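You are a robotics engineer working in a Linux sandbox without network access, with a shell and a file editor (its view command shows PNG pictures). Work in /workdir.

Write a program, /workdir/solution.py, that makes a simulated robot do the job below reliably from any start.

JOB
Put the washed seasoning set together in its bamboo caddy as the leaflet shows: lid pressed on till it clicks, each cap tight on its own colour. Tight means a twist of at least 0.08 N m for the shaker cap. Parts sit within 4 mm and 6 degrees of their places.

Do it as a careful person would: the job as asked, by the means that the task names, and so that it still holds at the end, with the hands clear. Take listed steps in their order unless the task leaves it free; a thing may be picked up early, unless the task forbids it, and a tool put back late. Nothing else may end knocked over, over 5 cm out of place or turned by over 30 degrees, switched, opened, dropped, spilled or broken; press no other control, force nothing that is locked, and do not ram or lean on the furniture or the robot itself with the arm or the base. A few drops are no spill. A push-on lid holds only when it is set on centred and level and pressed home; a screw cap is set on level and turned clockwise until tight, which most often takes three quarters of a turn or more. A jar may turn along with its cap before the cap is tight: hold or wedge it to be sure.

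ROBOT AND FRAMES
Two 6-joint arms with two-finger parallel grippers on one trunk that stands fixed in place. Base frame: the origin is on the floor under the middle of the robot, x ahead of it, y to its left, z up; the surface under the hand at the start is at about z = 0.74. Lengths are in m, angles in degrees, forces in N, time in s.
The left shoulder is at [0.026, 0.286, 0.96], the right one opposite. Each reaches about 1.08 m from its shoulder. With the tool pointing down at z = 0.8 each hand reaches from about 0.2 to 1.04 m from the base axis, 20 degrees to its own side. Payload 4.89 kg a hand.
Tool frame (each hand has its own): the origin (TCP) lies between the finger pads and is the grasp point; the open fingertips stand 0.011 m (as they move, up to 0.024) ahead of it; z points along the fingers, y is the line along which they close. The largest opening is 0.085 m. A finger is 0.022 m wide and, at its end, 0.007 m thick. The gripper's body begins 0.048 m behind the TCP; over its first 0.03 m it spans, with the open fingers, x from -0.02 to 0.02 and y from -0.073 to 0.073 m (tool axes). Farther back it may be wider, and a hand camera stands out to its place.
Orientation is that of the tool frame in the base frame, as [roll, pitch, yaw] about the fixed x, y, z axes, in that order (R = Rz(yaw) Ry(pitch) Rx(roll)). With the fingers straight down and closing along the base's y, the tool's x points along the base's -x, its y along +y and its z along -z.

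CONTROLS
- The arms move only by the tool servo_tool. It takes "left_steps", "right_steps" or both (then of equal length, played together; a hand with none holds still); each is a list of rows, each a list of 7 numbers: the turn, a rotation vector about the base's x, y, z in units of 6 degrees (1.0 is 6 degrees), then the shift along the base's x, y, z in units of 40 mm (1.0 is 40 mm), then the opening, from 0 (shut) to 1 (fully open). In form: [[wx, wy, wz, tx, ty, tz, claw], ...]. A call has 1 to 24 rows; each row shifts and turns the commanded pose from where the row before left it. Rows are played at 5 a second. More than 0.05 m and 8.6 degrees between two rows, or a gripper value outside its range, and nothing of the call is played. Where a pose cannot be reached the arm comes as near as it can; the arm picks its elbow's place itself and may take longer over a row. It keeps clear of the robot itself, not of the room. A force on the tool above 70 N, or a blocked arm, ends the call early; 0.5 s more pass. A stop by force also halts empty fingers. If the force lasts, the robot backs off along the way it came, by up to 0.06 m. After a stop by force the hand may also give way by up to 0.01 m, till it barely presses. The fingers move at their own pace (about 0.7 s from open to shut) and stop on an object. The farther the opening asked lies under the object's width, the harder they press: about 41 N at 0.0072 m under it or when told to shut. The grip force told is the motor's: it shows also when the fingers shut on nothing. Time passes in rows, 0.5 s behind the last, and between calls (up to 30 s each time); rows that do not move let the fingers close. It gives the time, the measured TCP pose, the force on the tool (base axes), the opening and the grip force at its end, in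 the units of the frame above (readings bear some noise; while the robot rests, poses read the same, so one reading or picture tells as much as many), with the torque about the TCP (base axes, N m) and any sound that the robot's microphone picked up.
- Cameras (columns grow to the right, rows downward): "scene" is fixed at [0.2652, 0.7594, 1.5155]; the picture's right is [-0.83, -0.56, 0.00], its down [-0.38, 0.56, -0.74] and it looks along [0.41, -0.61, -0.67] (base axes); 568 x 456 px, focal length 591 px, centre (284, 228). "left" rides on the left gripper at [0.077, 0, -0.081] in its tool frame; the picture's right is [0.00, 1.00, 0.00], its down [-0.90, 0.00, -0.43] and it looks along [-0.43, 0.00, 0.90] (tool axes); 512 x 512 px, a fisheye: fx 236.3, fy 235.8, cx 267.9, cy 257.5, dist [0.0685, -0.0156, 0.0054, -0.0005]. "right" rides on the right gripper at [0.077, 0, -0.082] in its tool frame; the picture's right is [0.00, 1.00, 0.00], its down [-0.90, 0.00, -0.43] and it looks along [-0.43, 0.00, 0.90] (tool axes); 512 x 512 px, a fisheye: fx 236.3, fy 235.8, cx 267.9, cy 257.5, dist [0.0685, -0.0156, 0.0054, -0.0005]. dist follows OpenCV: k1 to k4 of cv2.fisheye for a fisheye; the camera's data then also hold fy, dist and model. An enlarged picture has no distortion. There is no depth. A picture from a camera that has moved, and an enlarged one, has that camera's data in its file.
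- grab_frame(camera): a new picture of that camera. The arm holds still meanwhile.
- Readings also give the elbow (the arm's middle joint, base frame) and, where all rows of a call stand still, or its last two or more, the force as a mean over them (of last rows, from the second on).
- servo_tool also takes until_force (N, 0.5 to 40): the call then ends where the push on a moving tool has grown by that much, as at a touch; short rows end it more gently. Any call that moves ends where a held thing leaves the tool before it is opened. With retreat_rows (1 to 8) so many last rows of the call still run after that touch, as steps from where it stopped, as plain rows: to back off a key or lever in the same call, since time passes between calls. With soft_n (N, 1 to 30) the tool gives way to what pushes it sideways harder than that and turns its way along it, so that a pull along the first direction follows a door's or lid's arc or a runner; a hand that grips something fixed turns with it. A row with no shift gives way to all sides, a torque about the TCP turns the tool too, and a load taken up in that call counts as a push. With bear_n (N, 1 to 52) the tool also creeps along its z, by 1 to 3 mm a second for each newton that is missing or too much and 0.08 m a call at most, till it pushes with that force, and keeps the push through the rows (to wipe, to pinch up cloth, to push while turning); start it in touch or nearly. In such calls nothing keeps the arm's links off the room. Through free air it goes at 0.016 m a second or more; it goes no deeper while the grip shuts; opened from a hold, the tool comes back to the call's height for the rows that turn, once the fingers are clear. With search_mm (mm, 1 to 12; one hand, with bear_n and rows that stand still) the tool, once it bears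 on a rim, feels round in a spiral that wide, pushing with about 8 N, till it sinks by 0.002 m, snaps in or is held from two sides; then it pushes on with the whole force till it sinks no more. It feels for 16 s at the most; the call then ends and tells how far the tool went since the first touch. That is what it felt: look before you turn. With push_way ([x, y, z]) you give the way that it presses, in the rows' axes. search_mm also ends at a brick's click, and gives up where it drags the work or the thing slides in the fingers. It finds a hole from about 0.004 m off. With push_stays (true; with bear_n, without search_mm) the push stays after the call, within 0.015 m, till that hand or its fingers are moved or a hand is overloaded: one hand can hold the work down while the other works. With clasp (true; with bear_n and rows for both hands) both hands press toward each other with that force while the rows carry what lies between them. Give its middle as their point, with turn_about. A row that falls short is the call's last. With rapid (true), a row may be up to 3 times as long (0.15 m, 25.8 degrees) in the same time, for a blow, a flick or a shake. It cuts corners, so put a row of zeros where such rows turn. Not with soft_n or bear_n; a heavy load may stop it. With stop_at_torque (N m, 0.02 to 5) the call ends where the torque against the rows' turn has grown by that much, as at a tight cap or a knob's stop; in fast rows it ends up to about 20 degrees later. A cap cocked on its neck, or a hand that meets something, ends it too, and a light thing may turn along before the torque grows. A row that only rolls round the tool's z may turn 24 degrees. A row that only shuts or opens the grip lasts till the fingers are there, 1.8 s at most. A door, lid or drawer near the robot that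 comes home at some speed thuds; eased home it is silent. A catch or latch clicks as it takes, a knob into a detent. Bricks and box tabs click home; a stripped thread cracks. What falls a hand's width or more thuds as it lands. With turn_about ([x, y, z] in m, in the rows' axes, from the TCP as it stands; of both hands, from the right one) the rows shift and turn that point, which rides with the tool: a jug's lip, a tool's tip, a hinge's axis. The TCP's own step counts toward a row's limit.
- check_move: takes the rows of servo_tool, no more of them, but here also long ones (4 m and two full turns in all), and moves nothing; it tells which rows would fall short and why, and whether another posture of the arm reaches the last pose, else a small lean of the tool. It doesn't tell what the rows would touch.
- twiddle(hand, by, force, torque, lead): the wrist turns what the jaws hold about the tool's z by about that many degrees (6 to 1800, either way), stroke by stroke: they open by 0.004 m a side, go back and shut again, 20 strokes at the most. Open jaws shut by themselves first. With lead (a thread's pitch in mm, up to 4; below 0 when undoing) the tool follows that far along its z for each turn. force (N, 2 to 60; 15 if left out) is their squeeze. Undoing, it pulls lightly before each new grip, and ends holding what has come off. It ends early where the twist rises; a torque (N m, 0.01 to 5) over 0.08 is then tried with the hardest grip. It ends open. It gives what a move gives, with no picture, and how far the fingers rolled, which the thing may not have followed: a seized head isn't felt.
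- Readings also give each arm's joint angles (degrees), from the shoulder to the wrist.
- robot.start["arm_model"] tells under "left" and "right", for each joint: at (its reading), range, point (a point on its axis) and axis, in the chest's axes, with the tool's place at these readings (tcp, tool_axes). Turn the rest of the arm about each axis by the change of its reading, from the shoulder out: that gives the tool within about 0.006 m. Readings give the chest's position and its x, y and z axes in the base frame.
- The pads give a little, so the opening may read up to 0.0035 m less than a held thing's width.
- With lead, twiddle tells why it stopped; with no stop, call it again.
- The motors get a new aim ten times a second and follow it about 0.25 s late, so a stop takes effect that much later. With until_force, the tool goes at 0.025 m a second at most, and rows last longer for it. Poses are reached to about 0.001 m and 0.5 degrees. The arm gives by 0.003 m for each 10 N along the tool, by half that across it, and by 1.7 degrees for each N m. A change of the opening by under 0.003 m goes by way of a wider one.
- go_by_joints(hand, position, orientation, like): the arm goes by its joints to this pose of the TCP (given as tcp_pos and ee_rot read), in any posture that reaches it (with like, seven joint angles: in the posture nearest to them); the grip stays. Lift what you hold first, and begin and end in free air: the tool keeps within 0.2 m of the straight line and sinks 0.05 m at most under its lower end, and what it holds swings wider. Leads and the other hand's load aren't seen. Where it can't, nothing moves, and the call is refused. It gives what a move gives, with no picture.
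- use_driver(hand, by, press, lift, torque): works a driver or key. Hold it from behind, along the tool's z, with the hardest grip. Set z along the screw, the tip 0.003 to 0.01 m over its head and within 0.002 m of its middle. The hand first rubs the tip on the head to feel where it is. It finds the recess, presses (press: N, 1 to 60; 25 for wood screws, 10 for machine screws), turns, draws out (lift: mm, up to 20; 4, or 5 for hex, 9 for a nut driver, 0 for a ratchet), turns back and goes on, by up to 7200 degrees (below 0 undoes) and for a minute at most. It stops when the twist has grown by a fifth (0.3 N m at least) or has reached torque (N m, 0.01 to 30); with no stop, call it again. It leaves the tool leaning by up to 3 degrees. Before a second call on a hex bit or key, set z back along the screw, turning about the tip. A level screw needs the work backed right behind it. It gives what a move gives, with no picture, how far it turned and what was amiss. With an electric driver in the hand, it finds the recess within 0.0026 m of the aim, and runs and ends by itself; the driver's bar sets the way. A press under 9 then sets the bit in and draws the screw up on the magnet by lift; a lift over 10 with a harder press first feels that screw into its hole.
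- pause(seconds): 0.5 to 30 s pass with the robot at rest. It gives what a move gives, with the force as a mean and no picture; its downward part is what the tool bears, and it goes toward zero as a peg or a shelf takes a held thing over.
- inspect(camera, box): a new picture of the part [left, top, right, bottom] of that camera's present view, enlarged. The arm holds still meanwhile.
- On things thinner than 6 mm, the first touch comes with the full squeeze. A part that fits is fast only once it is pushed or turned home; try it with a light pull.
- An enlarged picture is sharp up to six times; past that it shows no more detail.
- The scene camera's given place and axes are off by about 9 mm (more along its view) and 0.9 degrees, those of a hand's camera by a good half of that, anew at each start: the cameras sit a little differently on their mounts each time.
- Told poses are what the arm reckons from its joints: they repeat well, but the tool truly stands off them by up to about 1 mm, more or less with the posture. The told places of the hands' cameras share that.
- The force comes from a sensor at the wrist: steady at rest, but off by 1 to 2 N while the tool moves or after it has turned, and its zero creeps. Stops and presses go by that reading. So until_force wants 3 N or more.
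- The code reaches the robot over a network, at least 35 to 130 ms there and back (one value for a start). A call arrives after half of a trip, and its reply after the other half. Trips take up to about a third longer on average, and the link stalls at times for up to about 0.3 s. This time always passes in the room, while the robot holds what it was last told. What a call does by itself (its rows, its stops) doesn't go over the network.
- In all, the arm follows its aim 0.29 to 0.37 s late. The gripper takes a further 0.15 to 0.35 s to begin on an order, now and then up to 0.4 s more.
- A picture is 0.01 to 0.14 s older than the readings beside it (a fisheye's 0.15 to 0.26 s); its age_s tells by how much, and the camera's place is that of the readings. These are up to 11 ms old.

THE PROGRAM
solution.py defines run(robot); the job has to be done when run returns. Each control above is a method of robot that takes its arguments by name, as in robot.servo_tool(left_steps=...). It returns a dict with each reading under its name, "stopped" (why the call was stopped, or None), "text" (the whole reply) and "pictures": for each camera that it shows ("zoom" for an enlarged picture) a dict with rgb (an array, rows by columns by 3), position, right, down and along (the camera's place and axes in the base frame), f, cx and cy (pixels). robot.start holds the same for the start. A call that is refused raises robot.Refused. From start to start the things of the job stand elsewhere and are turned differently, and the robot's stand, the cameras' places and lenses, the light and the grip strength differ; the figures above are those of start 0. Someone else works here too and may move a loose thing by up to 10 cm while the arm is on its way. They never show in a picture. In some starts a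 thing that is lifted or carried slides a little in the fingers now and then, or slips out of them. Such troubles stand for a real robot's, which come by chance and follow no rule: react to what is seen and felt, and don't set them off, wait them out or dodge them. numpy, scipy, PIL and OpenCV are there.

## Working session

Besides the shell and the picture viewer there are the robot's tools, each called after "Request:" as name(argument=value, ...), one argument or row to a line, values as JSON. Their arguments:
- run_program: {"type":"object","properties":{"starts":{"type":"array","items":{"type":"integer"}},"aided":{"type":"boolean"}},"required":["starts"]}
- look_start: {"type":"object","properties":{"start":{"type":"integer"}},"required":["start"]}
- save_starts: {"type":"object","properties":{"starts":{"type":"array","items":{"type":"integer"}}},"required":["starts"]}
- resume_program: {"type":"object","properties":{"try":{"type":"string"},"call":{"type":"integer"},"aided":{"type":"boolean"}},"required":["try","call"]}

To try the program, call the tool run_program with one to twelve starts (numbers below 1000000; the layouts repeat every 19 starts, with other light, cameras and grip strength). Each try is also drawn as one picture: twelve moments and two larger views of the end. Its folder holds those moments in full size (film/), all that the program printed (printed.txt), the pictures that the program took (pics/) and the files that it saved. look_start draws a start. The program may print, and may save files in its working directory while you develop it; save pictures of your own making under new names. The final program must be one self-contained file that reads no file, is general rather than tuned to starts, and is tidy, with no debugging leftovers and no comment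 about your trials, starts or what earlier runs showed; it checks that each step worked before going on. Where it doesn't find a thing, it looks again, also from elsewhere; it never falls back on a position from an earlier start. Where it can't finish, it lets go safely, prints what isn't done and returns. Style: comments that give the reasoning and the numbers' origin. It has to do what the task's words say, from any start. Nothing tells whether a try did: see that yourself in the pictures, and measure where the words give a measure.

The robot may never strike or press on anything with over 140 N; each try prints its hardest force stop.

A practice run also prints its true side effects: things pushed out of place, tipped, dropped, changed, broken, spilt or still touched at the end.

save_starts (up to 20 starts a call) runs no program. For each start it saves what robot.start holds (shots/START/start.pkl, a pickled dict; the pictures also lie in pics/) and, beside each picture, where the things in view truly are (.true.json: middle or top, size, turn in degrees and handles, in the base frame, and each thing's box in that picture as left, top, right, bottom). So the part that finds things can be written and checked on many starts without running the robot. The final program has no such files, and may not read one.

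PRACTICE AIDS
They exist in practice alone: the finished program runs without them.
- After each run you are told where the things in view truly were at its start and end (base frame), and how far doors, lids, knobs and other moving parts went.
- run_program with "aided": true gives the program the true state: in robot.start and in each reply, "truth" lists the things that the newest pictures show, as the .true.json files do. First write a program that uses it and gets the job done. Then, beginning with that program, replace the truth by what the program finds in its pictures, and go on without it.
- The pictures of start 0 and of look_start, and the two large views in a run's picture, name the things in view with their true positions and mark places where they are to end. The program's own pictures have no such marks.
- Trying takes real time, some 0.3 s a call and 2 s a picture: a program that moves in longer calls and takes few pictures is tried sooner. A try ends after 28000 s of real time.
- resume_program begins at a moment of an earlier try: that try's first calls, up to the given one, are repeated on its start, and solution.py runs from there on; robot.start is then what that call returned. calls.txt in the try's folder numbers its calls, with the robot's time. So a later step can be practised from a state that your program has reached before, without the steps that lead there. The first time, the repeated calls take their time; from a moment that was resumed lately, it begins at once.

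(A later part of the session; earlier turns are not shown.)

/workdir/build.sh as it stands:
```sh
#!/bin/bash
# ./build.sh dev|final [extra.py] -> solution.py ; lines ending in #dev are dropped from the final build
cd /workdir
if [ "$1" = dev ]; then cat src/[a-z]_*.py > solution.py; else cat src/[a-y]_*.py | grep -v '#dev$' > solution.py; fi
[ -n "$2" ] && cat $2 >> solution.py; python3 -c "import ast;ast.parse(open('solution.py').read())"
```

```bash
cd /workdir; cat src/h_scene.py src/z_dev.py
```

```text
# ---------------------------------------------------------------- knowing where things are

FOUND = 0.55        # share of its edges by which a thing is known in a close view; it mostly shows over 0.8
LOOKOUT = 0.31      # the hand's height over the table for a wide view; it clears the leaflet's top
# Where the camera goes (x, y). The first four show the whole table, the others show it from elsewhere.
LOOKOUTS = [(0.78, y) for y in (0.15, 0.45, -0.15, -0.45)]
MORE_LOOKOUTS = [(x, y) for x in (0.62, 0.9) for y in (0.6, 0.3, 0.0, -0.3, -0.6)]


class Scene:
    """The arms and the things on the table: finds the things and moves the hands clear of them."""

    def __init__(self, robot):
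        readings = dict(robot.start)
        self.arms = [Arm(robot, side, readings) for side in HANDS]
        self.caddy, self.leaflet = Thing("caddy", CADDY), Thing("leaflet", LEAFLET)
        self.parts = leaflet_steps(self.caddy)
        self.things = [self.caddy, self.leaflet, *self.parts]
        self.carried = None     # the transfer under way while a hand holds a part
        self.looks = collections.Counter()      # how often a lost part has been sought from a lookout

    def others(self, *left_out):
        return [thing for thing in self.things if thing.found and thing not in left_out]

    def load_of(self, arm):
        return self.carried.thing if self.carried and self.carried.arm is arm else None

    def travel(self, arm, goal):
        for other in self.arms:
            if other is not arm:
                self.park(other)
        self.fly(arm, goal)

    def park(self, arm):
        """Takes a hand to its own end of the table, unless it is out of the way already."""
        if arm.sign * arm.aim[1, 3] < 0.45:
            self.fly(arm, shift(0.68, 0.52 * arm.sign, TABLE + 0.2) @ DOWN)

    def fly(self, arm, goal):
        """Straight up, across above all parts, and straight down to the goal."""
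        load = self.load_of(arm)
        points = np.r_[hand_points(round(max(arm.opening, 0))), hand_points(round(arm.claw))]
        if load:
            # The load stays clear even if it slides to the very tips.
            grasp = self.carried.grasp
            sagged = shift(z=0.008 - grasp.grip.depth) @ arm.aim @ inverse(grasp.tool)
            points = np.r_[points, carry(inverse(arm.aim) @ sagged, load.kind.hull)]
        floor = max([TABLE + SHAKER.height] + [part.hull[:, 2].max() for part in self.others(load, self.leaflet)]) + 0.015

        def aloft(pose):
            return shift(z=max(0.0, floor - carry(pose, points)[:, 2].min())) @ pose

        def room(poses):
            return min(clearance(carry(pose, points), self.others(self.caddy, *self.parts)) for pose in poses)

        # Where the hand or its load would swing too near the leaflet, the way bends toward the robot.
        up, over = aloft(arm.aim), aloft(goal)
        for back in (0, 0.05, 0.1, 0.15, 0.2):
            stops = [up, shift(-back) @ up, shift(-back) @ over, over] if back else [up, over]
            across = [aloft(pose) for leg in itertools.pairwise(stops) for pose in arm.line(*leg)]
            if room(across) > 0.7 * room([up, over]):
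                break
        arm.play(arm.line(arm.aim, up, 0.03) + across + arm.line(over, goal, 0.03))
        arm.settle()
        if load:
            load.pose = arm.pose @ inverse(self.carried.grasp.tool)

    def look_down(self, x, y):
        """Takes a free hand's camera over that spot, the fingers toward the middle, and returns the arm."""
        arm = min(self.arms, key=lambda arm: (self.load_of(arm) is not None, -arm.sign * y))
        if self.caddy.found and not arm.calibrated:
            self.calibrate(arm)
        arm.claw = FULLY_OPEN
        self.travel(arm, upright(x, y, TABLE + LOOKOUT, -90 * arm.sign) @ DOWN @ shift(-arm.mount[0, 3]))
        return arm

    def find_missing(self):
        """Looks for the caddy, then for the leaflet and the parts, from as many places as it takes."""
        for group in ([self.caddy], self.parts):
            lookouts = LOOKOUTS + MORE_LOOKOUTS
            while missing := [thing for thing in group if not thing.found and (thing.pose is None or thing is self.caddy)]:
                if not lookouts:
                    raise GiveUp(f"the {missing[0].name} is nowhere to be seen")
                self.discover(self.look_down(*lookouts.pop(0)), missing)
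            if not self.leaflet.found:
                self.find_leaflet()
        for part in self.parts:
            # The nearest places first; when a part is lost again, others take their turn.
            lookouts = sorted(LOOKOUTS + MORE_LOOKOUTS, key=lambda spot: length(spot - part.pose[:2, 3]) + 0.1 * self.looks[part, spot])
            while not part.found:
                if not lookouts:
                    raise GiveUp(f"the {part.name} is nowhere to be seen")
                self.looks[part, lookouts[0]] += 1
                self.recover(self.look_down(*lookouts.pop(0)), part)

    def discover(self, arm, missing):
        """Picks likely places from a wide view, and makes sure of each in an enlarged one."""
        wide = arm.look()
        gains = colour_gains(wide)
        show("wide", self.caddy, wide, np.eye(4), 0)  #dev
        for sought in {(thing.kind, thing.kind.patch.colour or thing.colour): thing for thing in missing}.values():
            kind = sought.kind
            for guess in candidates(wide, gains, sought, self.others()):
                if all(thing.found for thing in missing if thing.kind is kind):
                    break
                view = arm.look(carry(guess, kind.hull))
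                covers = view.in_front(kind, guess, self.others())
                pose, share = way_of_search(kind)(view, kind, guess, 4 * MM, 180 if kind is DIPPER else 6, FROM_AFAR, covers)
                left = [thing for thing in missing if thing.kind is kind and not thing.found]
                colour = colour_of(view, gains, kind, pose, covers) if kind.paint and len(left) > 1 else left[0].colour
                show("seek", sought, view, pose, share)  #dev
                thing = next((thing for thing in left if thing.colour == colour), None)
                taken = any(other.distance(carry(pose, [0, 0, 8 * MM])) < 0 for other in self.others())
                if thing and share > FOUND and not taken and Outline(view, kind.shape, pose, covers).share_seen > 0.7:
                    self.place(thing, upright(*pose[:2, 3], TABLE, yaw_of(pose)))

    def recover(self, arm, thing):
        """Looks for a lost part from two places. It may have fallen, so it may lie in any attitude and on anything."""
        kind, known, wide = thing.kind, self.others(), arm.look()
        gains = colour_gains(wide)
        show("wide", self.caddy, wide, np.eye(4), 0)  #dev
        spots = likely_spots(wide, gains, thing, known)
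        margin = (2 * kind.size + 0.01) * np.r_[np.eye(3), -np.eye(3)]
        firsts = [arm.look(spot + margin) for spot in spots]
        if spots:
            self.travel(arm, shift(-0.13 if wide.eye[0] > 0.7 else 0.13) @ arm.aim)
        for spot, first in zip(spots, firsts):
            views = [first, arm.look(spot + margin)]
            pose, share = best_tumbled(views, kind, tumbled_candidates(first, gains, thing, spot), known)
            for view in views: show("seek", thing, view, shift(*spot) if pose is None else pose, share)  #dev
            # The real thing shows 0.7 of its edges or more, a wrong pose 0.6 at most.
            if share < 0.65 or kind.paint and thing.colour not in (colour_of(view, gains, kind, pose, known) for view in views):
                continue
            fits = [(pose, share - 0.07)]
            for height in (TABLE, thing.home[2, 3], thing.home[2, 3] + thing.proud):
                level = upright(*kind.middle(pose)[:2], height, yaw_of(pose))
                if kind.gap(pose, level) < 8 * MM:
                    level, share = fit(views, kind.shape, level, STANDING, covers=known)
                    fits.append((upright(*level[:2, 3], height, yaw_of(level)), share))
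            self.place(thing, best_of(fits)[0])
            note("RECOVERED", thing.name, kind.middle(thing.pose).round(3), round(tilt_of(thing.pose), 1))  #dev
            return

    def assembly(self):
        return [self.caddy, *(part for part in self.parts if part.seated)]

    def place(self, thing, pose):
        """Notes where a thing is. The caddy and what sits in it go together."""
        gap = thing.kind.lowest(pose) - TABLE
        if gap < 3 * MM:
            pose = shift(z=-gap) @ pose
        if thing in self.assembly() and thing.pose is not None:
            # A part can turn a little in its seat, so only the caddy tells how they all have turned.
            change = pose @ inverse(thing.pose) if thing is self.caddy else shift(*(pose - thing.pose)[:3, 3])
            for each in self.assembly():
                each.pose, each.found = change @ each.pose, True
        thing.pose, thing.found = pose, True

    def lose(self, thing):
        """Marks a thing that isn't where it was, so that it is looked for."""
        for each in self.assembly() if thing is self.caddy else [thing]:
            each.found = False
        thing.seated = False
        raise Trouble(f"the {thing.name} is not where it was")

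    def find_leaflet(self):
        """The leaflet's board faces the robot from behind the caddy, leaning back by 30 degrees."""
        arm = self.arms[0]
        if not arm.calibrated:
            self.calibrate(arm)
        x, y = self.caddy.pose[:2, 3]
        for aside in (0, 0.2, -0.2):
            self.travel(arm, shift(x - 0.05, y + aside, TABLE + LOOKOUT) @ turn("y", -35) @ DOWN)
            view = arm.look()
            pose, share = search(view, LEAFLET, shift(x + 0.25, y + aside, TABLE) @ turn("y", 30), 0.14, 25, FROM_AFAR)
            show("leaf", self.leaflet, view, pose, share)  #dev
            # Its printed grid lets a wrong pose show up to 0.7 of the edges.
            if share > 0.75:
                return self.place(self.leaflet, pose)
        raise GiveUp("the leaflet is nowhere to be seen")

    def calibrate(self, arm):
        """Finds the camera's true place on the hand from eight views of the caddy.

        Rolling the hand on the spot shows the camera's offset; doing so at two heights shows its slant.
        """
        poses, cameras, seen, caddy = [], [], [], self.caddy.pose
        arm.claw = FULLY_OPEN
        for back, height, rolls in ((0.0, 0.135, (-135, -45, 45, 135)), (0.14, 0.33, (135, 45, -45, -135))):
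            spot = arm.drawn_in(shift(*self.caddy.pose[:2, 3] + [-back, back * arm.sign], TABLE + height) @ DOWN)
            for roll in rolls:
                self.travel(arm, swung(spot, spot[:3, 3], roll + arm.posture(spot)[2]))
                view = arm.look(carry(caddy, CADDY.hull))
                covers = view.in_front(CADDY, caddy, self.others(self.caddy))
                caddy, share = search_in_depth(view, CADDY, caddy, 0.04, 4, FROM_AFAR, covers)
                show("cal", self.caddy, view, caddy, share)  #dev
                if share < FOUND:
                    self.lose(self.caddy)
                poses.append(arm.pose)
                cameras.append(camera_pose(view.lens))
                seen.append((share, cameras[-1], inverse(view.pose) @ caddy))
        arm.match_readings(poses, cameras)
        # A right fit shows 0.9 of the edges. Up to two poorer ones are left out.
        least = min(0.8, sorted(share for share, _, _ in seen)[2])
        sightings = [(camera @ inverse(arm.told_mount), pose) for share, camera, pose in seen if share >= least]
        mount, self.caddy.pose, miss = true_mount(arm.told_mount, sightings)
        note("mount", arm.side, _d(arm.told_mount, mount), round(miss / MM, 2), (arm.told_mount[:3, 3] / MM).round(2), _d(np.eye(4), nudged(np.eye(4), arm.bias)))  #dev
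        # Sightings agree to 1 mm unless the caddy was moved meanwhile.
        if miss > 2 * MM:
            self.lose(self.caddy)
        arm.mount, arm.calibrated = mount, True

    def measure(self, arm, thing, give=STANDING, about=None):
        """A close look at a thing, or at its part round a point. Returns the pose seen, or None."""
        points = carry(thing.pose, thing.kind.shape.points)
        view = arm.look(points[length(points - (thing.pose[:3, 3] if about is None else about)) < 0.095])
        covers = view.in_front(thing.kind, thing.pose, self.others(thing))
        pose, share = fit([view], thing.kind.shape, thing.pose, give, 4 * MM, covers)
        if share < 0.8:
            farther = search(view, thing.kind, thing.pose, 0.015, 15, give, covers)
            pose, share = farther if farther[1] > share + 0.1 else (pose, share)
        show("meas", thing, view, pose, share)  #dev
        return thing.kind.nearest_alike(pose, thing.pose) if share > FOUND else None

    def confirm(self, arm, thing, about=None):
        """Brings a resting thing's pose up to date."""
        def astray():
            return pose is None or (thing.seated and not thing.rests_at(pose, aside=4 * MM))

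        pose = self.measure(arm, thing, STANDING if thing.level else ASKEW, about)
        if astray() and thing.seated:
            # Either the caddy has been moved with all that is in it, or the part has left its seat.
            self.confirm(arm, self.caddy)
            pose = self.measure(arm, thing, STANDING, about)
        if astray():
            self.lose(thing)
        self.place(thing, nudged(thing.pose, change_between(thing.pose, pose) * [1, 1, 0, 0, 0, 1]) if thing.level else pose)

    def check_around(self, arm, spot, left_out):
        """Makes sure that the loose things near a spot have not been moved, as far as they show."""
        view = arm.look()
        for thing in self.others(self.leaflet, *left_out):
            if not thing.seated and thing.distance(spot) < 0.15:
                covers = view.in_front(thing.kind, thing.pose, self.others(thing))
                if Outline(view, thing.kind.shape, thing.pose, covers).share_seen > 0.6:
                    pose, share = fit([view], thing.kind.shape, thing.pose, STANDING, 4 * MM, covers)
                    if share < 0.55: show("near", thing, view, pose, share)  #dev
                    if share < 0.35:
                        self.lose(thing)




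# ======================================================================== DEV ONLY
import pickle, time, traceback
_LOG = open("log.txt", "w")
_VIEWS = []
_STATE = {"n": 0, "t": 0, "truth": None}
np.set_printoptions(suppress=True, linewidth=200)


def note(*a):
    print(f"[{_STATE['n']} {_STATE['t']:.0f}s]", *a, file=_LOG, flush=True)


def _d(a, b):
    return (change_between(a, b) * [1e3, 1e3, 1e3, 57.3, 57.3, 57.3]).round(1)


def show(tag, thing, view, pose, share):
    ref = inverse(view.tool) if tag == "held" else np.eye(4)
    note(f"  v{len(_VIEWS)}", tag, thing.name, "%.2f" % share, "F" if "dist" in view.lens else "", _d(ref @ thing.pose, ref @ pose) if thing.pose is not None and tag not in ("seek", "wide") else (pose[:3, 3].round(3).tolist(), round(yaw_of(pose))))
    job = _STATE["job"]
    pic = dict(view.lens)
    pic["rgb"] = cv2.imencode(".png", np.uint8(pic["rgb"]))[1]
    _VIEWS.append(dict(tag=tag, name=thing.name, index=job.things.index(thing), pic=pic, tool=view.tool, mount=view.mount, opening=view.opening,
                       pose=pose, prior=thing.pose, share=share, world=[t.pose for t in job.things], found=[t.found for t in job.things], seated=[t.seated for t in job.things],
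                       mounts=[a.mount for a in job.arms], n=_STATE["n"]))


class _Spy:
    def __init__(self, robot):
        self._robot, self.start, self.Refused = robot, robot.start, robot.Refused

    def __getattr__(self, name):
        def call(**kw):
            r = getattr(self._robot, name)(**kw)
            _STATE["n"] += 1
            _STATE["t"] = r.get("t", _STATE["t"])
            odd = [k for k in r["text"].split("\n") if not k.startswith(("left_", "right_", "t:", "chest", "left joints", "right joints", "taken")) and "times" not in k and "as much as was asked" not in k]
            if odd:
                note("   !", name, odd)
            return r
        return call


_run = run


def run(robot):
    t0 = time.time()
    try:
        _run(_Spy(robot))
    except Exception:
        note(traceback.format_exc())
        print("CRASH", traceback.format_exc()[-300:])
    note("END real %.0f cpu %.0f" % (time.time() - t0, time.process_time()))
    pickle.dump(_VIEWS, open("views.pkl", "wb"))
```

```bash
cd /workdir; cat src/i_job.py
```

```text
# ---------------------------------------------------------------- the job

TIGHT = 0.15        # N m: the 0.08 asked for, with room for the sensor's noise of 0.03
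PITCH = 2.7 * MM
PUSH_DOWN = {"push_way": [0, 0, -1], "may_stop": True}


class Job(Scene):
    def __init__(self, robot):
        super().__init__(robot)
        self.area = None        # the table between the parts' first places, where one may be set down
        self.missed = 0         # how often the part in the hand has failed to go down

    def assemble(self):
        """Does the next step that is due, again and again. After a trouble it backs off and looks anew."""
        troubles = collections.Counter()
        while True:
            part = next((part for part in self.parts if not part.seated), None)
            try:
                self.find_missing()
                if self.area is None:
                    self.area = cv2.convexHull(np.float32([each.pose[:2, 3] for each in self.parts]))[:, 0]
                if part:
                    self.bring(part)
                elif self.review():
                    return
            except Trouble as trouble:
                print(f"Trouble: {trouble}.")
                note("TROUBLE", trouble)  #dev
                self.back_off()
            troubles[part] += 1
            if troubles[part] > 15:
                raise GiveUp("15 tries have not finished one step")

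    def bring(self, part):
        """Carries a part to its seat and fastens it, or sets it down on the way to take it anew."""
        thing = self.carried.thing if self.carried else part
        if not self.carried and not thing.proud and any(thing.rests_at(thing.base.pose @ seat) for seat in thing.seats):
            return thing.mark_seated()      # it has fallen into place
        seats = free_seats(self.arms, thing, self.others(thing)) if thing is part and self.missed < 2 else []
        transfer = next(filter(None, self.plans(thing, seats)), None)
        if transfer is None:
            raise GiveUp(f"no hand can bring the {thing.name} to its place")
        note("PLAN", thing.name, transfer.arm.side, transfer.grasp.lean, transfer.grasp.grip.width, transfer.seat is not None, round(transfer.cost))  #dev
        if not transfer.arm.calibrated:
            self.calibrate(transfer.arm)
        # A lid or cap that is on already is only fastened: lifting it might lift what it sits on.
        arrived = transfer.arrived
        if not self.carried:
            self.take(transfer)
        self.carried = transfer
        if not arrived:
            self.line_up(transfer)
            self.lower(transfer)
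        if transfer.seat is not None and thing.proud:
            self.grip_fully(transfer)
            (self.press_home if thing.kind is LID else self.screw_on)(transfer)
        self.let_go(transfer)
        self.check_rest(transfer)

    def plans(self, thing, seats):
        """Ways to go on with a part, the most direct first; None for each that is blocked."""
        planned = functools.partial(plan, self.arms, thing, seats, self.others(thing), self.area)
        if self.carried:
            yield planned(self.carried.grasp.grip.righting, self.carried)
            return
        tilt = tilt_of(thing.pose)
        if tilt < 70:
            yield planned(False)
        if tilt > 10 and grasps_of(thing.kind, True):
            yield planned(True)
        # Loose parts that leave no room for the fingers are set down elsewhere, outside a ring round it.
        ring = Thing("ring", Kind(None, ((160, 160, 80, 0, None),), 0), pose=shift(*thing.pose[:2, 3], TABLE - 0.01))
        loose = {part: part.distance(thing.kind.middle(thing.pose)) for part in self.parts
                 if part is not thing and not part.seated}
        for part in sorted(loose, key=loose.get):
            if loose[part] < thing.kind.size + 0.04:
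                yield plan(self.arms, part, [], [*self.others(part), ring], self.area, tilt_of(part.pose) > 70)

    def take(self, transfer):
        thing, arm, grasp = transfer.thing, transfer.arm, transfer.grasp
        arm.claw = grasp.opened
        self.travel(arm, shift(z=0.012) @ self.way_in(thing, grasp)[0])
        self.check_around(arm, thing.pose[:3, 3], [thing])
        self.confirm(arm, thing)
        above, near, tool = self.way_in(thing, grasp)
        if not arm.reaches(tool) or crowding(arm, tool, grasp.opened, self.others(thing)) == np.inf:
            raise Trouble(f"the {thing.name} needs another grasp")
        arm.move(above)
        if arm.feel(near, tool, force=5):
            thing.mishaps += (grasp.tool,)
            raise Trouble(f"the fingers met something at the {thing.name}")
        arm.set_claw(0)
        note("grip", round(arm.opening, 1), arm.readings[arm.side + "_grip_force"], arm.force)  #dev
        if not arm.grips(grasp.grip.width):
            arm.set_claw(max(grasp.opened, arm.opening + 8))
            thing.mishaps += (grasp.tool,)
            raise Trouble(f"the fingers missed the {thing.name}")
        transfer.grasp = replace(grasp, tool=inverse(thing.pose) @ arm.pose)

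    def way_in(self, thing, grasp):
        """The open hand's poses above a part, near it and on it. The last stretch runs along the faces to be pinched."""
        tool = thing.pose @ grasp.tool
        near = shift(*grasp.grip.depth * unit(UP - tool[2, 1] * tool[:3, 1])) @ tool
        return shift(z=max(0.0, self.lift_clear(thing, near, grasp))) @ near, near, tool

    @staticmethod
    def lift_clear(thing, tool, grasp):
        """How far the open hand has to rise from this pose till it is 5 mm above the thing."""
        return thing.hull[:, 2].max() - carry(tool, hand_points(grasp.opened))[:, 2].min() + 5 * MM

    def measure_load(self, transfer):
        """Sees how the part lies in the fingers. It mostly slides straight down, but may also drift and pivot."""
        thing, arm, grasp = transfer.thing, transfer.arm, transfer.grasp
        if not arm.grips(grasp.grip.width):
            raise Trouble(f"the {thing.name} has slipped out")
        points = thing.kind.shape.points
        points = carry(arm.pose @ inverse(grasp.tool), points[length(points) < 0.095])
        all_the_way = np.arange(-5 * MM, grasp.grip.depth + 5 * MM, 5 * MM)
        best = None, 0.0
        for slides, drift, pivot in (([0], 0.5 + abs(grasp.lean) / 30, 0.7), (all_the_way, 2, 3), (all_the_way, 7, 15)):
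            margin = (drift + 3) * MM * np.r_[np.eye(3), -np.eye(3)]
            view = arm.look(np.concatenate([points + way for way in (*margin, -slides[-1] * UP)]))
            closing = view.tool[:3, 1]
            axes = np.c_[np.cross(closing, UP), closing, UP]
            pads = carry(view.tool, [0, 0, (fingertip(grasp.grip.width) - 8) * MM])
            spins = axes * np.radians([0.5 + pivot / 4, pivot, 0.7])
            fits = []
            for slid in slides:
                guess = shift(z=-slid) @ view.tool @ inverse(grasp.tool)
                give = np.block([[axes * [drift, 0.8, 3] * MM, np.cross(spins.T, guess[:3, 3] - pads).T],
                                 [np.zeros((3, 3)), spins]])
                fits.append(fit([view], thing.kind.shape, guess, give, (5 + 1.5 * drift) * MM))
            pose, share = best_of(fits)
            thing.pose = view.tool @ inverse(grasp.tool)  #dev
            show("held", thing, view, pose, share)  #dev
            if share > best[1] + 0.1:
                best = inverse(thing.kind.nearest_alike(pose, guess)) @ view.tool, share
            if best[1] > 0.75:
                break
        if best[1] > FOUND:
            transfer.grasp = replace(grasp, tool=best[0])
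            thing.pose = arm.pose @ inverse(best[0])
        elif transfer.seat is not None:
            self.miss(transfer, "can't be made out in the hand")

    def miss(self, transfer, what):
        self.missed += 1
        transfer.thing.mishaps += (transfer.grasp.tool,)
        raise Trouble(f"the {transfer.thing.name} {what}")

    def line_up(self, transfer):
        """Carries a part over its goal. One camera sees both from there, so most of its errors cancel."""
        thing, arm, seat = transfer.thing, transfer.arm, transfer.seat
        entry = 0.0 if seat is None else thing.depth
        hover = entry + max(0.02, transfer.grasp.grip.depth + 5 * MM)
        arm.rise(0.02, 0.008)
        self.travel(arm, shift(z=hover) @ transfer.goal @ transfer.grasp.tool)
        self.measure_load(transfer)
        if seat is None:
            self.check_around(arm, transfer.goal[:3, 3], [thing])
        else:
            self.confirm(arm, thing.base, transfer.goal[:3, 3])
            transfer.goal = thing.base.pose @ seat
        tool = transfer.goal @ transfer.grasp.tool
        change = change_between(arm.aim, tool)
        if length(change[:2]) > 0.015 or length(change[3:]) > np.radians(6) or not arm.reaches(tool):
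            raise Trouble(f"the {thing.name} has to be lined up anew")
        arm.move(shift(z=entry + 0.01) @ tool)

    def lower(self, transfer):
        """Lowers a part till it touches. If it is caught on a rim, it hops round that spot in a spiral 2 mm wide."""
        thing, arm = transfer.thing, transfer.arm
        for hop in range(12):
            goal = shift(*carry(turn("z", 137.5 * hop), [0.65 * MM * np.sqrt(hop), 0, 0])) @ transfer.goal
            if hop:
                arm.move(shift(z=thing.pose[2, 3] - goal[2, 3] + 5 * MM) @ goal @ transfer.grasp.tool)
            touched = arm.feel(shift(z=-8 * MM) @ goal @ transfer.grasp.tool)
            thing.pose = arm.pose @ inverse(transfer.grasp.tool)
            note("down", hop, touched, _d(goal, thing.pose), arm.force)  #dev
            # On the bare table there is nothing to be caught on.
            down = transfer.seat is None or replace(transfer, goal=goal).arrived
            if not down:
                # It may be down all the same, if it has slid in the fingers meanwhile.
                self.measure_load(transfer)
                down = replace(transfer, goal=goal).arrived
            if touched and down:
                thing.pose = transfer.goal
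                return
            if not touched or thing.pose[2, 3] > goal[2, 3] + thing.depth + 3 * MM:
                break
        self.miss(transfer, "does not go down to its place")

    def let_go(self, transfer):
        thing, arm, grasp = transfer.thing, transfer.arm, transfer.grasp
        arm.set_claw(grasp.opened)
        self.carried, self.missed = None, 0
        arm.rise(self.lift_clear(thing, arm.pose, grasp) + 0.025)
        arm.settle()

    def check_rest(self, transfer):
        """Sees where a part has come to rest, and whether that is its seat."""
        thing, arm, seat = transfer.thing, transfer.arm, transfer.seat
        pose = self.measure(arm, thing, slack(2, 2, 1.5, 3))
        if pose is None:
            self.lose(thing)
        level = upright(*pose[:2, 3], transfer.goal[2, 3], yaw_of(pose))
        self.place(thing, level if replace(thing, pose=pose).rests_at(level) else pose)
        if seat is None:
            return
        if not thing.rests_at(transfer.goal):
            self.confirm(arm, thing.base, pose[:3, 3])      # it may have given way
        if not thing.rests_at(thing.base.pose @ seat):
            raise Trouble(f"the {thing.name} doesn't sit right")
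        thing.mark_seated()

    @staticmethod
    def grip_fully(transfer):
        """A lid or cap that has slid in the fingers is taken at full depth again before it is fastened."""
        arm, grasp = transfer.arm, transfer.grasp
        slid = carry(grasp.tool, hand_points(grasp.grip.width))[:, 2].min() - grasp.grip.low * MM
        note("slid", round(slid / MM, 1))  #dev
        if abs(slid) > 2 * MM:
            arm.set_claw(grasp.opened)
            arm.feel(shift(z=-slid) @ arm.aim)
            arm.set_claw(0)
            transfer.grasp = replace(grasp, tool=shift(z=-slid) @ grasp.tool)

    def press_home(self, transfer):
        """Presses the lid down by its knob until it is heard to snap, which takes under 20 N."""
        arm = transfer.arm
        for force in (26, 38, 50):
            heard = arm.play([arm.aim] * 8, bear_n=force, **PUSH_DOWN)["text"]
            note("press", force, arm.pose[:3, 3], arm.force)  #dev
            snapped = "snap" in heard or "click" in heard
            if snapped:
                break
        # The push outlasts the call, so it is eased off before the fingers open.
        arm.play([arm.aim] * 6, bear_n=1, **PUSH_DOWN)
        arm.aim = arm.pose
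        if not snapped:
            self.miss(transfer, "did not click")

    def screw_on(self, transfer):
        """Turns a cap down its thread till it is tight. Its square pocket keeps the shaker from turning along."""
        thing, arm, grasp = transfer.thing, transfer.arm, transfer.grasp
        first, others, turned = arm.aim, self.others(thing), 0.0
        centre = (first @ inverse(grasp.tool))[:3, 3]

        def way(step):
            return stroke(arm, arm.aim, grasp.opened, centre, step, others)

        def sunk(angle):
            return min(PITCH * angle / 360, thing.proud)

        def grip_anew():
            arm.set_claw(grasp.opened)
            arm.play([arm.aim, *way(STROKE_STEP)])
            # With each new grip the hand creeps down by a millimetre or two, till its tips would catch on the glass.
            arm.aim = arm.pose
            note("  open", ((arm.pose - first)[:3, 3] / MM).round(1), round(sunk(turned) / MM, 1))  #dev
            arm.move(shift(z=-sunk(turned)) @ swung(first, centre, yaw_of(arm.aim @ inverse(first))))
            arm.set_claw(0)
            note("regrip", ((arm.pose - first)[:3, 3] / MM).round(1), arm.force, arm.twist)  #dev
            if not arm.grips(grasp.grip.width) or len(way(-STROKE_STEP)) < 3:
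                raise Trouble(f"the {thing.name} can't be turned on with this grip")

        def tighten(step, rows):
            """Turns on clockwise; tells whether the twist has stopped it."""
            nonlocal turned
            before, angles = arm.aim, step * np.arange(1, int(rows) + 1)
            # At first the hand runs 0.5 mm ahead of the thread, which presses the cap on with 2 N.
            depth = sunk(turned) if turned else -0.5 * MM
            poses = [shift(z=depth - sunk(turned + angle)) @ swung(before, centre, -angle) for angle in angles]
            stopped = arm.play(poses, may_stop=True, stop_at_torque=TIGHT)["stopped"]
            turned -= np.degrees(change_between(before, arm.aim)[5])
            note("screw", round(turned), ((arm.pose - first)[:3, 3] / MM).round(1), arm.force, arm.twist, round(arm.opening, 1), bool(stopped))  #dev
            if stopped and "torque" not in stopped:
                raise Trouble(stopped)
            return bool(stopped)

        # The sensor drifts as the wrist turns, so one stop proves little. At the thread's end the
        # twist has to come twice in a row, short of it four times, and each time with a new grip.
        stops = 0
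        while stops < (2 if turned > THREAD - 5 else 4):
            if turned > 2 * THREAD:
                raise Trouble(f"the {thing.name} does not get tight")
            if (stops and turned < THREAD - 5) or len(way(-STROKE_STEP)) < 3:
                grip_anew()
            # A stop takes 0.3 s to act, so the last 40 degrees go slowly. Short calls keep the drift small.
            room = STROKE_STEP * len(way(-STROKE_STEP))
            quick = 0 if stops else min(room, THREAD - 40 - turned, 90) // STROKE_STEP
            held = tighten(STROKE_STEP, quick) if quick > 0 else tighten(2.5, min(room, 60) // 2.5)
            stops = stops + 1 if held else 0
        # The shaker has turned by 4 degrees into its pocket's walls; this sets it straight again.
        arm.play([swung(arm.aim, centre, angle) for angle in (2, 4)])

    def back_off(self):
        """After a trouble: lets go of a part that is down or lost, and lifts the hands straight up out of the work."""
        if self.carried and not self.carried.arm.grips(self.carried.grasp.grip.width):
            self.carried.thing.found = False
        if self.carried and (self.carried.arrived or not self.carried.thing.found):
            with contextlib.suppress(Trouble):
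                self.carried.arm.set_claw(self.carried.grasp.opened)
            self.carried, self.missed = None, 0
        for arm in self.arms:
            lift = TABLE + 0.17 - arm.aim[2, 3]
            if lift > 0:
                with contextlib.suppress(Trouble):
                    arm.rise(lift)
                    arm.settle()
        if self.carried:
            self.carried.thing.pose = self.carried.arm.pose @ inverse(self.carried.grasp.tool)

    def review(self):
        """A last look at the parts on top. One that two views miss at its place is due again."""
        doubtful = {part: None for part in self.parts if part.kind in (LID, CAP)}
        for aside in (0.0, -0.12):
            arm = self.look_down(*self.caddy.pose[:2, 3] + [0, aside])
            self.confirm(arm, self.caddy)
            for part in list(doubtful):
                doubtful[part] = pose = self.measure(arm, part, slack(2, 1, 1, 3))
                if pose is not None and replace(part, pose=pose).rests_at(part.home, aside=4 * MM):
                    del doubtful[part]
                note("review", part.name, pose is not None and _d(part.home, part.kind.nearest_alike(pose, part.home)))  #dev
            if not doubtful:
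                return True
        for part, pose in doubtful.items():
            part.seated, part.found, part.pose = False, pose is not None, part.pose if pose is None else pose
        return False

    def leave(self):
        """Sets down what a hand still holds and takes both hands away."""
        try:
            if self.carried:
                self.bring(None)
        except (Trouble, GiveUp):
            self.back_off()
        with contextlib.suppress(Trouble):
            if self.carried:
                # No free place is to be had: it goes gently onto whatever lies below.
                arm = self.carried.arm
                arm.feel(shift(z=TABLE - arm.aim[2, 3]) @ arm.aim)
                self.let_go(self.carried)
        for arm in self.arms:
            with contextlib.suppress(Trouble):
                self.park(arm)


def run(robot):
    job = Job(robot)
    _STATE["job"] = job  #dev
    try:
        job.assemble()
    except GiveUp as reason:
        undone = ", ".join(part.name for part in job.parts if not part.seated)
        print(f"Stopped, since {reason}. Not in place: {undone or 'nothing'}.")
    job.leave()
```

```bash
cd /workdir; ./build.sh dev exp/dropper.py; wc -l solution.py; rm -rf /tmp/src_016; cp -r src /tmp/src_016
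```

```text
2042 solution.py
```

Request:
run_program(
  starts=[910,911,912,913,914,915,916,917],
)

```text
start 910: the program ran to its end; ended at 580 s after 199 calls; force stops 0; side effects: none; picture: runs/016_start910/film.png
truly, at the start (base frame, m): clear tub middle [0.805, 0.296, 0.776], turned 79.0 degrees; dipper well middle [0.615, 0.124, 0.763], turned 105.0 degrees; corner cup middle [0.631, -0.022, 0.765], turned -83.0 degrees; corner cup middle [0.833, -0.348, 0.765], turned 116.0 degrees; corner cup middle [0.622, -0.117, 0.765], turned -165.0 degrees; corner cup middle [0.561, -0.284, 0.765], turned 17.0 degrees; little dipper middle [0.932, 0.125, 0.77], turned 165.0 degrees; seal frame middle [0.619, 0.293, 0.745], turned -79.0 degrees; chilli shaker middle [0.716, -0.403, 0.78], turned -68.0 degrees; cumin shaker middle [0.742, -0.224, 0.78], turned -122.0 degrees; peppercorn shaker middle [0.839, -0.229, 0.78], turned -89.0 degrees; tub lid middle [0.772, 0.493, 0.756], turned -146.0 degrees; shaker cap middle [0.721, -0.327, 0.748], turned -109.0 degrees; shaker cap middle [0.633, 0.055, 0.748], turned -84.0 degrees; shaker cap middle [0.537, -0.121, 0.748], turned -128.0 degrees; bamboo caddy middle [0.79, 0.047, 0.752], turned -90.0 degrees
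truly, at the end (base frame, m): clear tub middle [0.791, 0.084, 0.784], turned 90.0 degrees; dipper well middle [0.751, 0.111, 0.767], turned 54.0 degrees; corner cup middle [0.631, -0.022, 0.765], turned -83.0 degrees; corner cup middle [0.833, -0.348, 0.765], turned 116.0 degrees; corner cup middle [0.622, -0.117, 0.765], turned -165.0 degrees; corner cup middle [0.561, -0.284, 0.765], turned 17.0 degrees; little dipper middle [0.932, 0.125, 0.77], turned 165.0 degrees; seal frame middle [0.619, 0.293, 0.745], turned -79.0 degrees; chilli shaker middle [0.716, -0.403, 0.78], turned -68.0 degrees; cumin shaker middle [0.742, -0.224, 0.78], turned -122.0 degrees; peppercorn shaker middle [0.839, -0.229, 0.78], turned -89.0 degrees; tub lid middle [0.772, 0.493, 0.756], turned -146.0 degrees; shaker cap middle [0.721, -0.327, 0.748], turned -109.0 degrees; shaker cap middle [0.633, 0.055, 0.748], turned -84.0 degrees; shaker cap middle [0.537, -0.121, 0.748], turned -128.0 degrees
Trouble: DROPPED.
Stopped, since no hand can bring the dipper well to its place. Not in place: dipper well, corner cup, corner cup, corner cup, corner cup, dipper, seal frame, lid, green shaker, yellow shaker, red shaker, green cap, yellow cap, red cap.

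start 911: the program ran to its end; ended at 700 s after 233 calls; force stops 0; side effects: none; picture: runs/016_start911/film.png
truly, at the start (base frame, m): clear tub middle [0.921, 0.341, 0.776], turned 178.0 degrees; dipper well middle [0.655, 0.464, 0.763], turned -100.0 degrees; corner cup middle [0.922, -0.129, 0.765], turned 108.0 degrees; corner cup middle [0.762, -0.304, 0.765], turned 12.0 degrees; corner cup middle [1.034, -0.307, 0.765], turned -161.0 degrees; corner cup middle [0.875, -0.264, 0.765], turned -25.0 degrees; little dipper middle [0.594, 0.101, 0.77], turned 28.0 degrees; seal frame middle [0.717, 0.337, 0.745], turned -87.0 degrees; chilli shaker middle [0.714, -0.078, 0.78], turned 140.0 degrees; cumin shaker middle [0.729, -0.189, 0.78], turned -178.0 degrees; peppercorn shaker middle [0.627, -0.208, 0.78], turned -129.0 degrees; tub lid middle [0.787, 0.585, 0.756], turned -163.0 degrees; shaker cap middle [0.662, 0.017, 0.748], turned -24.0 degrees; shaker cap middle [0.795, -0.165, 0.748], turned 169.0 degrees; shaker cap middle [0.66, 0.117, 0.748], turned -94.0 degrees; bamboo caddy middle [0.84, 0.097, 0.752], turned -90.0 degrees
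truly, at the end (base frame, m): clear tub middle [0.841, 0.134, 0.784], turned 180.0 degrees; dipper well middle [0.784, 0.234, 0.763], turned -93.0 degrees; corner cup middle [0.922, -0.129, 0.765], turned 108.0 degrees; corner cup middle [0.762, -0.304, 0.765], turned 12.0 degrees; corner cup middle [1.034, -0.307, 0.765], turned -161.0 degrees; corner cup middle [0.875, -0.264, 0.765], turned -25.0 degrees; little dipper middle [0.594, 0.101, 0.77], turned 28.0 degrees; seal frame middle [0.652, 0.392, 0.745], turned -90.0 degrees; chilli shaker middle [0.714, -0.078, 0.78], turned 140.0 degrees; cumin shaker middle [0.729, -0.189, 0.78], turned -178.0 degrees; peppercorn shaker middle [0.627, -0.208, 0.78], turned -129.0 degrees; tub lid middle [0.787, 0.585, 0.756], turned -163.0 degrees; shaker cap middle [0.662, 0.017, 0.748], turned -24.0 degrees; shaker cap middle [0.795, -0.165, 0.748], turned 169.0 degrees; shaker cap middle [0.66, 0.117, 0.748], turned -94.0 degrees
Trouble: DROPPED.
Trouble: DROPPED.
Stopped, since no hand can bring the dipper well to its place. Not in place: dipper well, corner cup, corner cup, corner cup, corner cup, dipper, seal frame, lid, green shaker, yellow shaker, red shaker, green cap, yellow cap, red cap.

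start 912: the program ran to its end; ended at 2401 s after 462 calls; force stops 0; side effects: none; picture: runs/016_start912/film.png
truly, at the start (base frame, m): clear tub middle [0.802, 0.28, 0.776], turned 180.0 degrees; dipper well middle [0.622, -0.039, 0.763], turned 126.0 degrees; corner cup middle [0.564, -0.121, 0.765], turned 146.0 degrees; corner cup middle [0.642, -0.469, 0.765], turned -57.0 degrees; corner cup middle [0.73, -0.144, 0.765], turned 11.0 degrees; corner cup middle [0.951, -0.285, 0.765], turned -19.0 degrees; little dipper middle [0.611, 0.061, 0.77], turned 145.0 degrees; seal frame middle [0.627, 0.257, 0.745], turned -92.0 degrees; chilli shaker middle [0.632, -0.359, 0.78], turned 163.0 degrees; cumin shaker middle [0.761, -0.319, 0.78], turned 66.0 degrees; peppercorn shaker middle [0.684, -0.23, 0.78], turned -66.0 degrees; tub lid middle [0.719, 0.482, 0.756], turned -5.0 degrees; shaker cap middle [0.586, -0.21, 0.748], turned 61.0 degrees; shaker cap middle [0.603, 0.119, 0.748], turned 46.0 degrees; shaker cap middle [0.825, -0.202, 0.748], turned 31.0 degrees; bamboo caddy middle [0.79, 0.047, 0.752], turned -90.0 degrees
truly, at the end (base frame, m): clear tub middle [0.79, 0.084, 0.784], turned 180.0 degrees; dipper well middle [0.79, 0.084, 0.775], turned 179.0 degrees; corner cup middle [0.564, -0.121, 0.765], turned 146.0 degrees; corner cup middle [0.642, -0.469, 0.765], turned -57.0 degrees; corner cup middle [0.821, 0.08, 0.818], turned -1.0 degrees; corner cup middle [0.951, -0.285, 0.765], turned -19.0 degrees; little dipper middle [0.611, 0.061, 0.77], turned 145.0 degrees; seal frame middle [0.627, 0.257, 0.745], turned -92.0 degrees; chilli shaker middle [0.632, -0.359, 0.78], turned 163.0 degrees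; cumin shaker middle [0.761, -0.319, 0.78], turned 66.0 degrees; peppercorn shaker middle [0.684, -0.23, 0.78], turned -66.0 degrees; tub lid middle [0.719, 0.482, 0.756], turned -5.0 degrees; shaker cap middle [0.586, -0.21, 0.748], turned 61.0 degrees; shaker cap middle [0.603, 0.119, 0.748], turned 46.0 degrees; shaker cap middle [0.825, -0.202, 0.748], turned 31.0 degrees
Trouble: DROPPED.
Trouble: the tub is not where it was.
Trouble: DROPPED.
Trouble: the corner cup is not where it was.
Trouble: the corner cup is not where it was.
Trouble: the corner cup is not where it was.
Trouble: the corner cup is not where it was.
Trouble: the corner cup is not where it was.
Trouble: the corner cup is not where it was.
Trouble: the corner cup is not where it was.
Trouble: the corner cup is not where it was.
Stopped, since no hand can bring the corner cup to its place. Not in place: corner cup, corner cup, corner cup, corner cup, dipper, seal frame, lid, green shaker, yellow shaker, red shaker, green cap, yellow cap, red cap.

start 913: the program ran to its end; ended at 1185 s after 620 calls; force stops 0; side effects: none; picture: runs/016_start913/film.png
truly, at the start (base frame, m): clear tub middle [0.921, 0.353, 0.776], turned -94.0 degrees; dipper well middle [0.584, 0.167, 0.763], turned -106.0 degrees; corner cup middle [0.925, -0.094, 0.765], turned -70.0 degrees; corner cup middle [1.048, -0.206, 0.765], turned 155.0 degrees; corner cup middle [0.659, -0.27, 0.765], turned 137.0 degrees; corner cup middle [0.801, -0.179, 0.765], turned -109.0 degrees; little dipper middle [0.731, -0.069, 0.77], turned -88.0 degrees; seal frame middle [0.723, 0.334, 0.745], turned 83.0 degrees; chilli shaker middle [0.719, -0.411, 0.78], turned -102.0 degrees; cumin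 shaker middle [0.866, -0.304, 0.78], turned 119.0 degrees; peppercorn shaker middle [0.871, -0.397, 0.78], turned 109.0 degrees; tub lid middle [0.721, 0.521, 0.756], turned -77.0 degrees; shaker cap middle [0.636, -0.064, 0.748], turned 18.0 degrees; shaker cap middle [0.881, -0.221, 0.748], turned 5.0 degrees; shaker cap middle [0.67, 0.134, 0.748], turned -172.0 degrees; bamboo caddy middle [0.84, 0.097, 0.752], turned -90.0 degrees
truly, at the end (base frame, m): clear tub middle [0.842, 0.132, 0.784], turned -91.0 degrees; corner cup middle [0.808, 0.1, 0.777], turned 179.0 degrees; corner cup middle [0.81, 0.166, 0.777], turned 89.0 degrees; corner cup middle [0.875, 0.099, 0.777], turned -91.0 degrees; corner cup middle [0.876, 0.165, 0.777], turned -1.0 degrees; seal frame middle [0.842, 0.132, 0.819], turned -1.0 degrees; chilli shaker middle [0.903, 0.01, 0.788], turned -88.0 degrees; cumin shaker middle [0.839, 0.011, 0.788], turned -178.0 degrees; peppercorn shaker middle [0.776, 0.013, 0.788], turned -180.0 degrees; tub lid middle [0.842, 0.132, 0.834], turned -91.0 degrees; shaker cap middle [0.903, 0.01, 0.825], turned -145.0 degrees; shaker cap middle [0.839, 0.011, 0.825], turned -158.0 degrees; shaker cap middle [0.776, 0.013, 0.825], turned -8.0 degrees
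Trouble: the tub is not where it was.
Trouble: DROPPED.
Trouble: DROPPED.
Trouble: DROPPED.
Trouble: DROPPED.

start 914: the program ran to its end; ended at 314 s after 174 calls; force stops 0; side effects: none; picture: runs/016_start914/film.png
truly, at the start (base frame, m): clear tub middle [0.875, 0.246, 0.776], turned -95.0 degrees; dipper well middle [0.791, -0.168, 0.763], turned -68.0 degrees; corner cup middle [0.872, -0.187, 0.765], turned -108.0 degrees; corner cup middle [0.834, -0.296, 0.765], turned 114.0 degrees; corner cup middle [0.674, -0.356, 0.765], turned 12.0 degrees; corner cup middle [0.607, -0.103, 0.765], turned -40.0 degrees; little dipper middle [0.584, -0.271, 0.77], turned 178.0 degrees; seal frame middle [0.653, 0.109, 0.745], turned 91.0 degrees; chilli shaker middle [0.677, -0.486, 0.78], turned -5.0 degrees; cumin shaker middle [0.954, -0.428, 0.78], turned 86.0 degrees; peppercorn shaker middle [0.783, -0.377, 0.78], turned -177.0 degrees; tub lid middle [0.859, 0.448, 0.756], turned 35.0 degrees; shaker cap middle [0.689, -0.207, 0.748], turned 4.0 degrees; shaker cap middle [0.612, -0.012, 0.748], turned -124.0 degrees; shaker cap middle [0.958, -0.258, 0.748], turned -111.0 degrees; bamboo caddy middle [0.84, -0.003, 0.752], turned -90.0 degrees
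truly, at the end (base frame, m): clear tub middle [0.841, 0.033, 0.784], turned -90.0 degrees; dipper well middle [0.791, -0.167, 0.763], turned -69.0 degrees; corner cup middle [0.807, 0.205, 0.765], turned -120.0 degrees; corner cup middle [0.834, -0.296, 0.765], turned 114.0 degrees; corner cup middle [0.674, -0.356, 0.765], turned 12.0 degrees; corner cup middle [0.607, -0.103, 0.765], turned -40.0 degrees; little dipper middle [0.584, -0.271, 0.77], turned 178.0 degrees; seal frame middle [0.653, 0.109, 0.745], turned 91.0 degrees; chilli shaker middle [0.677, -0.486, 0.78], turned -5.0 degrees; cumin shaker middle [0.954, -0.428, 0.78], turned 86.0 degrees; peppercorn shaker middle [0.783, -0.377, 0.78], turned -177.0 degrees; tub lid middle [0.859, 0.448, 0.756], turned 35.0 degrees; shaker cap middle [0.689, -0.207, 0.748], turned 4.0 degrees; shaker cap middle [0.612, -0.012, 0.748], turned -124.0 degrees; shaker cap middle [0.958, -0.258, 0.748], turned -111.0 degrees
Trouble: stopped in row 9 (left hand): the held thing left the tool; the commanded pose is now the measured one.
Trouble: DROPPED.
Stopped, since no hand can bring the dipper well to its place. Not in place: dipper well, corner cup, corner cup, corner cup, corner cup, dipper, seal frame, lid, green shaker, yellow shaker, red shaker, green cap, yellow cap, red cap.

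start 915: the program ran to its end; ended at 1257 s after 682 calls; force stops 0; side effects: none; picture: runs/016_start915/film.png
truly, at the start (base frame, m): clear tub middle [0.952, 0.296, 0.776], turned 86.0 degrees; dipper well middle [0.826, 0.238, 0.763], turned 103.0 degrees; corner cup middle [0.983, -0.22, 0.765], turned 99.0 degrees; corner cup middle [0.849, -0.237, 0.765], turned -110.0 degrees; corner cup middle [0.887, -0.474, 0.765], turned -62.0 degrees; corner cup middle [0.735, -0.176, 0.765], turned 106.0 degrees; little dipper middle [0.834, -0.127, 0.77], turned 174.0 degrees; seal frame middle [0.704, 0.268, 0.745], turned 99.0 degrees; chilli shaker middle [0.688, -0.052, 0.78], turned 24.0 degrees; cumin shaker middle [0.724, -0.345, 0.78], turned -163.0 degrees; peppercorn shaker middle [0.805, -0.364, 0.78], turned -31.0 degrees; tub lid middle [0.798, 0.477, 0.756], turned -97.0 degrees; shaker cap middle [0.881, -0.133, 0.748], turned -7.0 degrees; shaker cap middle [0.63, -0.146, 0.748], turned 166.0 degrees; shaker cap middle [0.602, -0.031, 0.748], turned 103.0 degrees; bamboo caddy middle [0.84, 0.047, 0.752], turned -90.0 degrees
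truly, at the end (base frame, m): clear tub middle [0.841, 0.085, 0.784], turned 0.0 degrees; dipper well middle [0.841, 0.085, 0.775], turned 91.0 degrees; corner cup middle [0.807, 0.118, 0.777], turned 90.0 degrees; corner cup middle [0.874, 0.118, 0.777], turned 0.0 degrees; corner cup middle [0.874, 0.052, 0.777], turned -89.0 degrees; corner cup middle [0.808, 0.052, 0.777], turned -180.0 degrees; little dipper middle [0.841, 0.085, 0.788], turned -89.0 degrees; seal frame middle [0.841, 0.085, 0.819], turned 91.0 degrees; chilli shaker middle [0.904, -0.037, 0.788], turned 2.0 degrees; cumin shaker middle [0.84, -0.038, 0.788], turned -179.0 degrees; peppercorn shaker middle [0.776, -0.037, 0.788], turned 2.0 degrees; tub lid middle [0.841, 0.085, 0.834], turned -89.0 degrees; shaker cap middle [0.904, -0.037, 0.825], turned 176.0 degrees; shaker cap middle [0.84, -0.038, 0.825], turned 10.0 degrees; shaker cap middle [0.776, -0.037, 0.825], turned -73.0 degrees
Trouble: DROPPED.
Trouble: stopped in row 9 (left hand): the held thing left the tool; the commanded pose is now the measured one.
Trouble: DROPPED.
Trouble: DROPPED.
Trouble: DROPPED.
Trouble: stopped in row 3 (right hand): the held thing left the tool; the commanded pose is now the measured one.

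start 916: the program ran to its end; ended at 1342 s after 380 calls; force stops 0; side effects: none; picture: runs/016_start916/film.png
truly, at the start (base frame, m): clear tub middle [0.863, 0.169, 0.776], turned -101.0 degrees; dipper well middle [0.859, -0.208, 0.763], turned 91.0 degrees; corner cup middle [0.856, -0.538, 0.765], turned 156.0 degrees; corner cup middle [0.652, -0.356, 0.765], turned 87.0 degrees; corner cup middle [0.778, -0.407, 0.765], turned 6.0 degrees; corner cup middle [0.948, -0.355, 0.765], turned 115.0 degrees; little dipper middle [0.86, -0.278, 0.77], turned 10.0 degrees; seal frame middle [0.648, 0.229, 0.745], turned -135.0 degrees; chilli shaker middle [0.637, -0.566, 0.78], turned -98.0 degrees; cumin shaker middle [0.651, -0.44, 0.78], turned 157.0 degrees; peppercorn shaker middle [0.725, -0.255, 0.78], turned -135.0 degrees; tub lid middle [0.738, 0.432, 0.756], turned 77.0 degrees; shaker cap middle [0.647, -0.264, 0.748], turned -8.0 degrees; shaker cap middle [0.58, -0.459, 0.748], turned -136.0 degrees; shaker cap middle [0.93, -0.261, 0.748], turned -21.0 degrees; bamboo caddy middle [0.79, -0.053, 0.752], turned -90.0 degrees
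truly, at the end (base frame, m): clear tub middle [0.789, -0.02, 0.784], turned -90.0 degrees; dipper well middle [0.79, -0.02, 0.775], turned 90.0 degrees; corner cup middle [0.822, -0.054, 0.777], turned -90.0 degrees; corner cup middle [0.757, 0.014, 0.777], turned 90.0 degrees; corner cup middle [0.823, 0.014, 0.777], turned 0.0 degrees; corner cup middle [0.756, -0.053, 0.777], turned -180.0 degrees; little dipper middle [0.852, -0.195, 0.75], turned -111.0 degrees; seal frame middle [0.648, 0.229, 0.745], turned -135.0 degrees; chilli shaker middle [0.637, -0.566, 0.78], turned -98.0 degrees; cumin shaker middle [0.651, -0.44, 0.78], turned 157.0 degrees; peppercorn shaker middle [0.725, -0.255, 0.78], turned -135.0 degrees; tub lid middle [0.738, 0.432, 0.756], turned 77.0 degrees; shaker cap middle [0.647, -0.264, 0.748], turned -8.0 degrees; shaker cap middle [0.58, -0.459, 0.748], turned -136.0 degrees; shaker cap middle [0.93, -0.261, 0.748], turned -21.0 degrees
Trouble: DROPPED.
Trouble: DROPPED.
Trouble: the corner cup is not where it was.
Trouble: the corner cup is not where it was.
Trouble: DROPPED.
Stopped, since no hand can bring the dipper to its place. Not in place: dipper, seal frame, lid, green shaker, yellow shaker, red shaker, green cap, yellow cap, red cap.

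start 917: the program ran to its end; ended at 1271 s after 663 calls; force stops 0; side effects: none; picture: runs/016_start917/film.png
truly, at the start (base frame, m): clear tub middle [0.845, 0.407, 0.776], turned -177.0 degrees; dipper well middle [0.638, 0.142, 0.763], turned -79.0 degrees; corner cup middle [0.724, -0.144, 0.765], turned -83.0 degrees; corner cup middle [0.918, -0.184, 0.765], turned 37.0 degrees; corner cup middle [0.785, -0.041, 0.765], turned -16.0 degrees; corner cup middle [0.814, -0.179, 0.765], turned 171.0 degrees; little dipper middle [0.669, -0.013, 0.77], turned -126.0 degrees; seal frame middle [0.638, 0.384, 0.745], turned -15.0 degrees; chilli shaker middle [0.614, -0.311, 0.78], turned -159.0 degrees; cumin shaker middle [0.909, -0.317, 0.78], turned -170.0 degrees; peppercorn shaker middle [0.923, -0.066, 0.78], turned 149.0 degrees; tub lid middle [0.746, 0.632, 0.756], turned 102.0 degrees; shaker cap middle [0.726, -0.232, 0.748], turned 68.0 degrees; shaker cap middle [0.806, -0.393, 0.748], turned 17.0 degrees; shaker cap middle [0.578, -0.103, 0.748], turned -84.0 degrees; bamboo caddy middle [0.79, 0.147, 0.752], turned -90.0 degrees
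truly, at the end (base frame, m): clear tub middle [0.794, 0.186, 0.784], turned 179.0 degrees; corner cup middle [0.827, 0.151, 0.777], turned -91.0 degrees; corner cup middle [0.761, 0.219, 0.777], turned 88.0 degrees; corner cup middle [0.829, 0.218, 0.777], turned -1.0 degrees; corner cup middle [0.76, 0.153, 0.777], turned 178.0 degrees; little dipper middle [0.794, 0.184, 0.788], turned -91.0 degrees; seal frame middle [0.794, 0.185, 0.819], turned -1.0 degrees; chilli shaker middle [0.855, 0.061, 0.788], turned -90.0 degrees; cumin shaker middle [0.79, 0.062, 0.788], turned -179.0 degrees; peppercorn shaker middle [0.726, 0.064, 0.788], turned -179.0 degrees; tub lid middle [0.794, 0.186, 0.834], turned 89.0 degrees; shaker cap middle [0.855, 0.061, 0.825], turned -8.0 degrees; shaker cap middle [0.79, 0.062, 0.825], turned -132.0 degrees; shaker cap middle [0.726, 0.064, 0.825], turned 111.0 degrees; bamboo caddy middle [0.793, 0.148, 0.752], turned -92.0 degrees
Trouble: the corner cup is not where it was.
Trouble: DROPPED.
Trouble: DROPPED.
Trouble: the lid did not click.
Trouble: the lid is not where it was.
Trouble: DROPPED.
Trouble: DROPPED.
```

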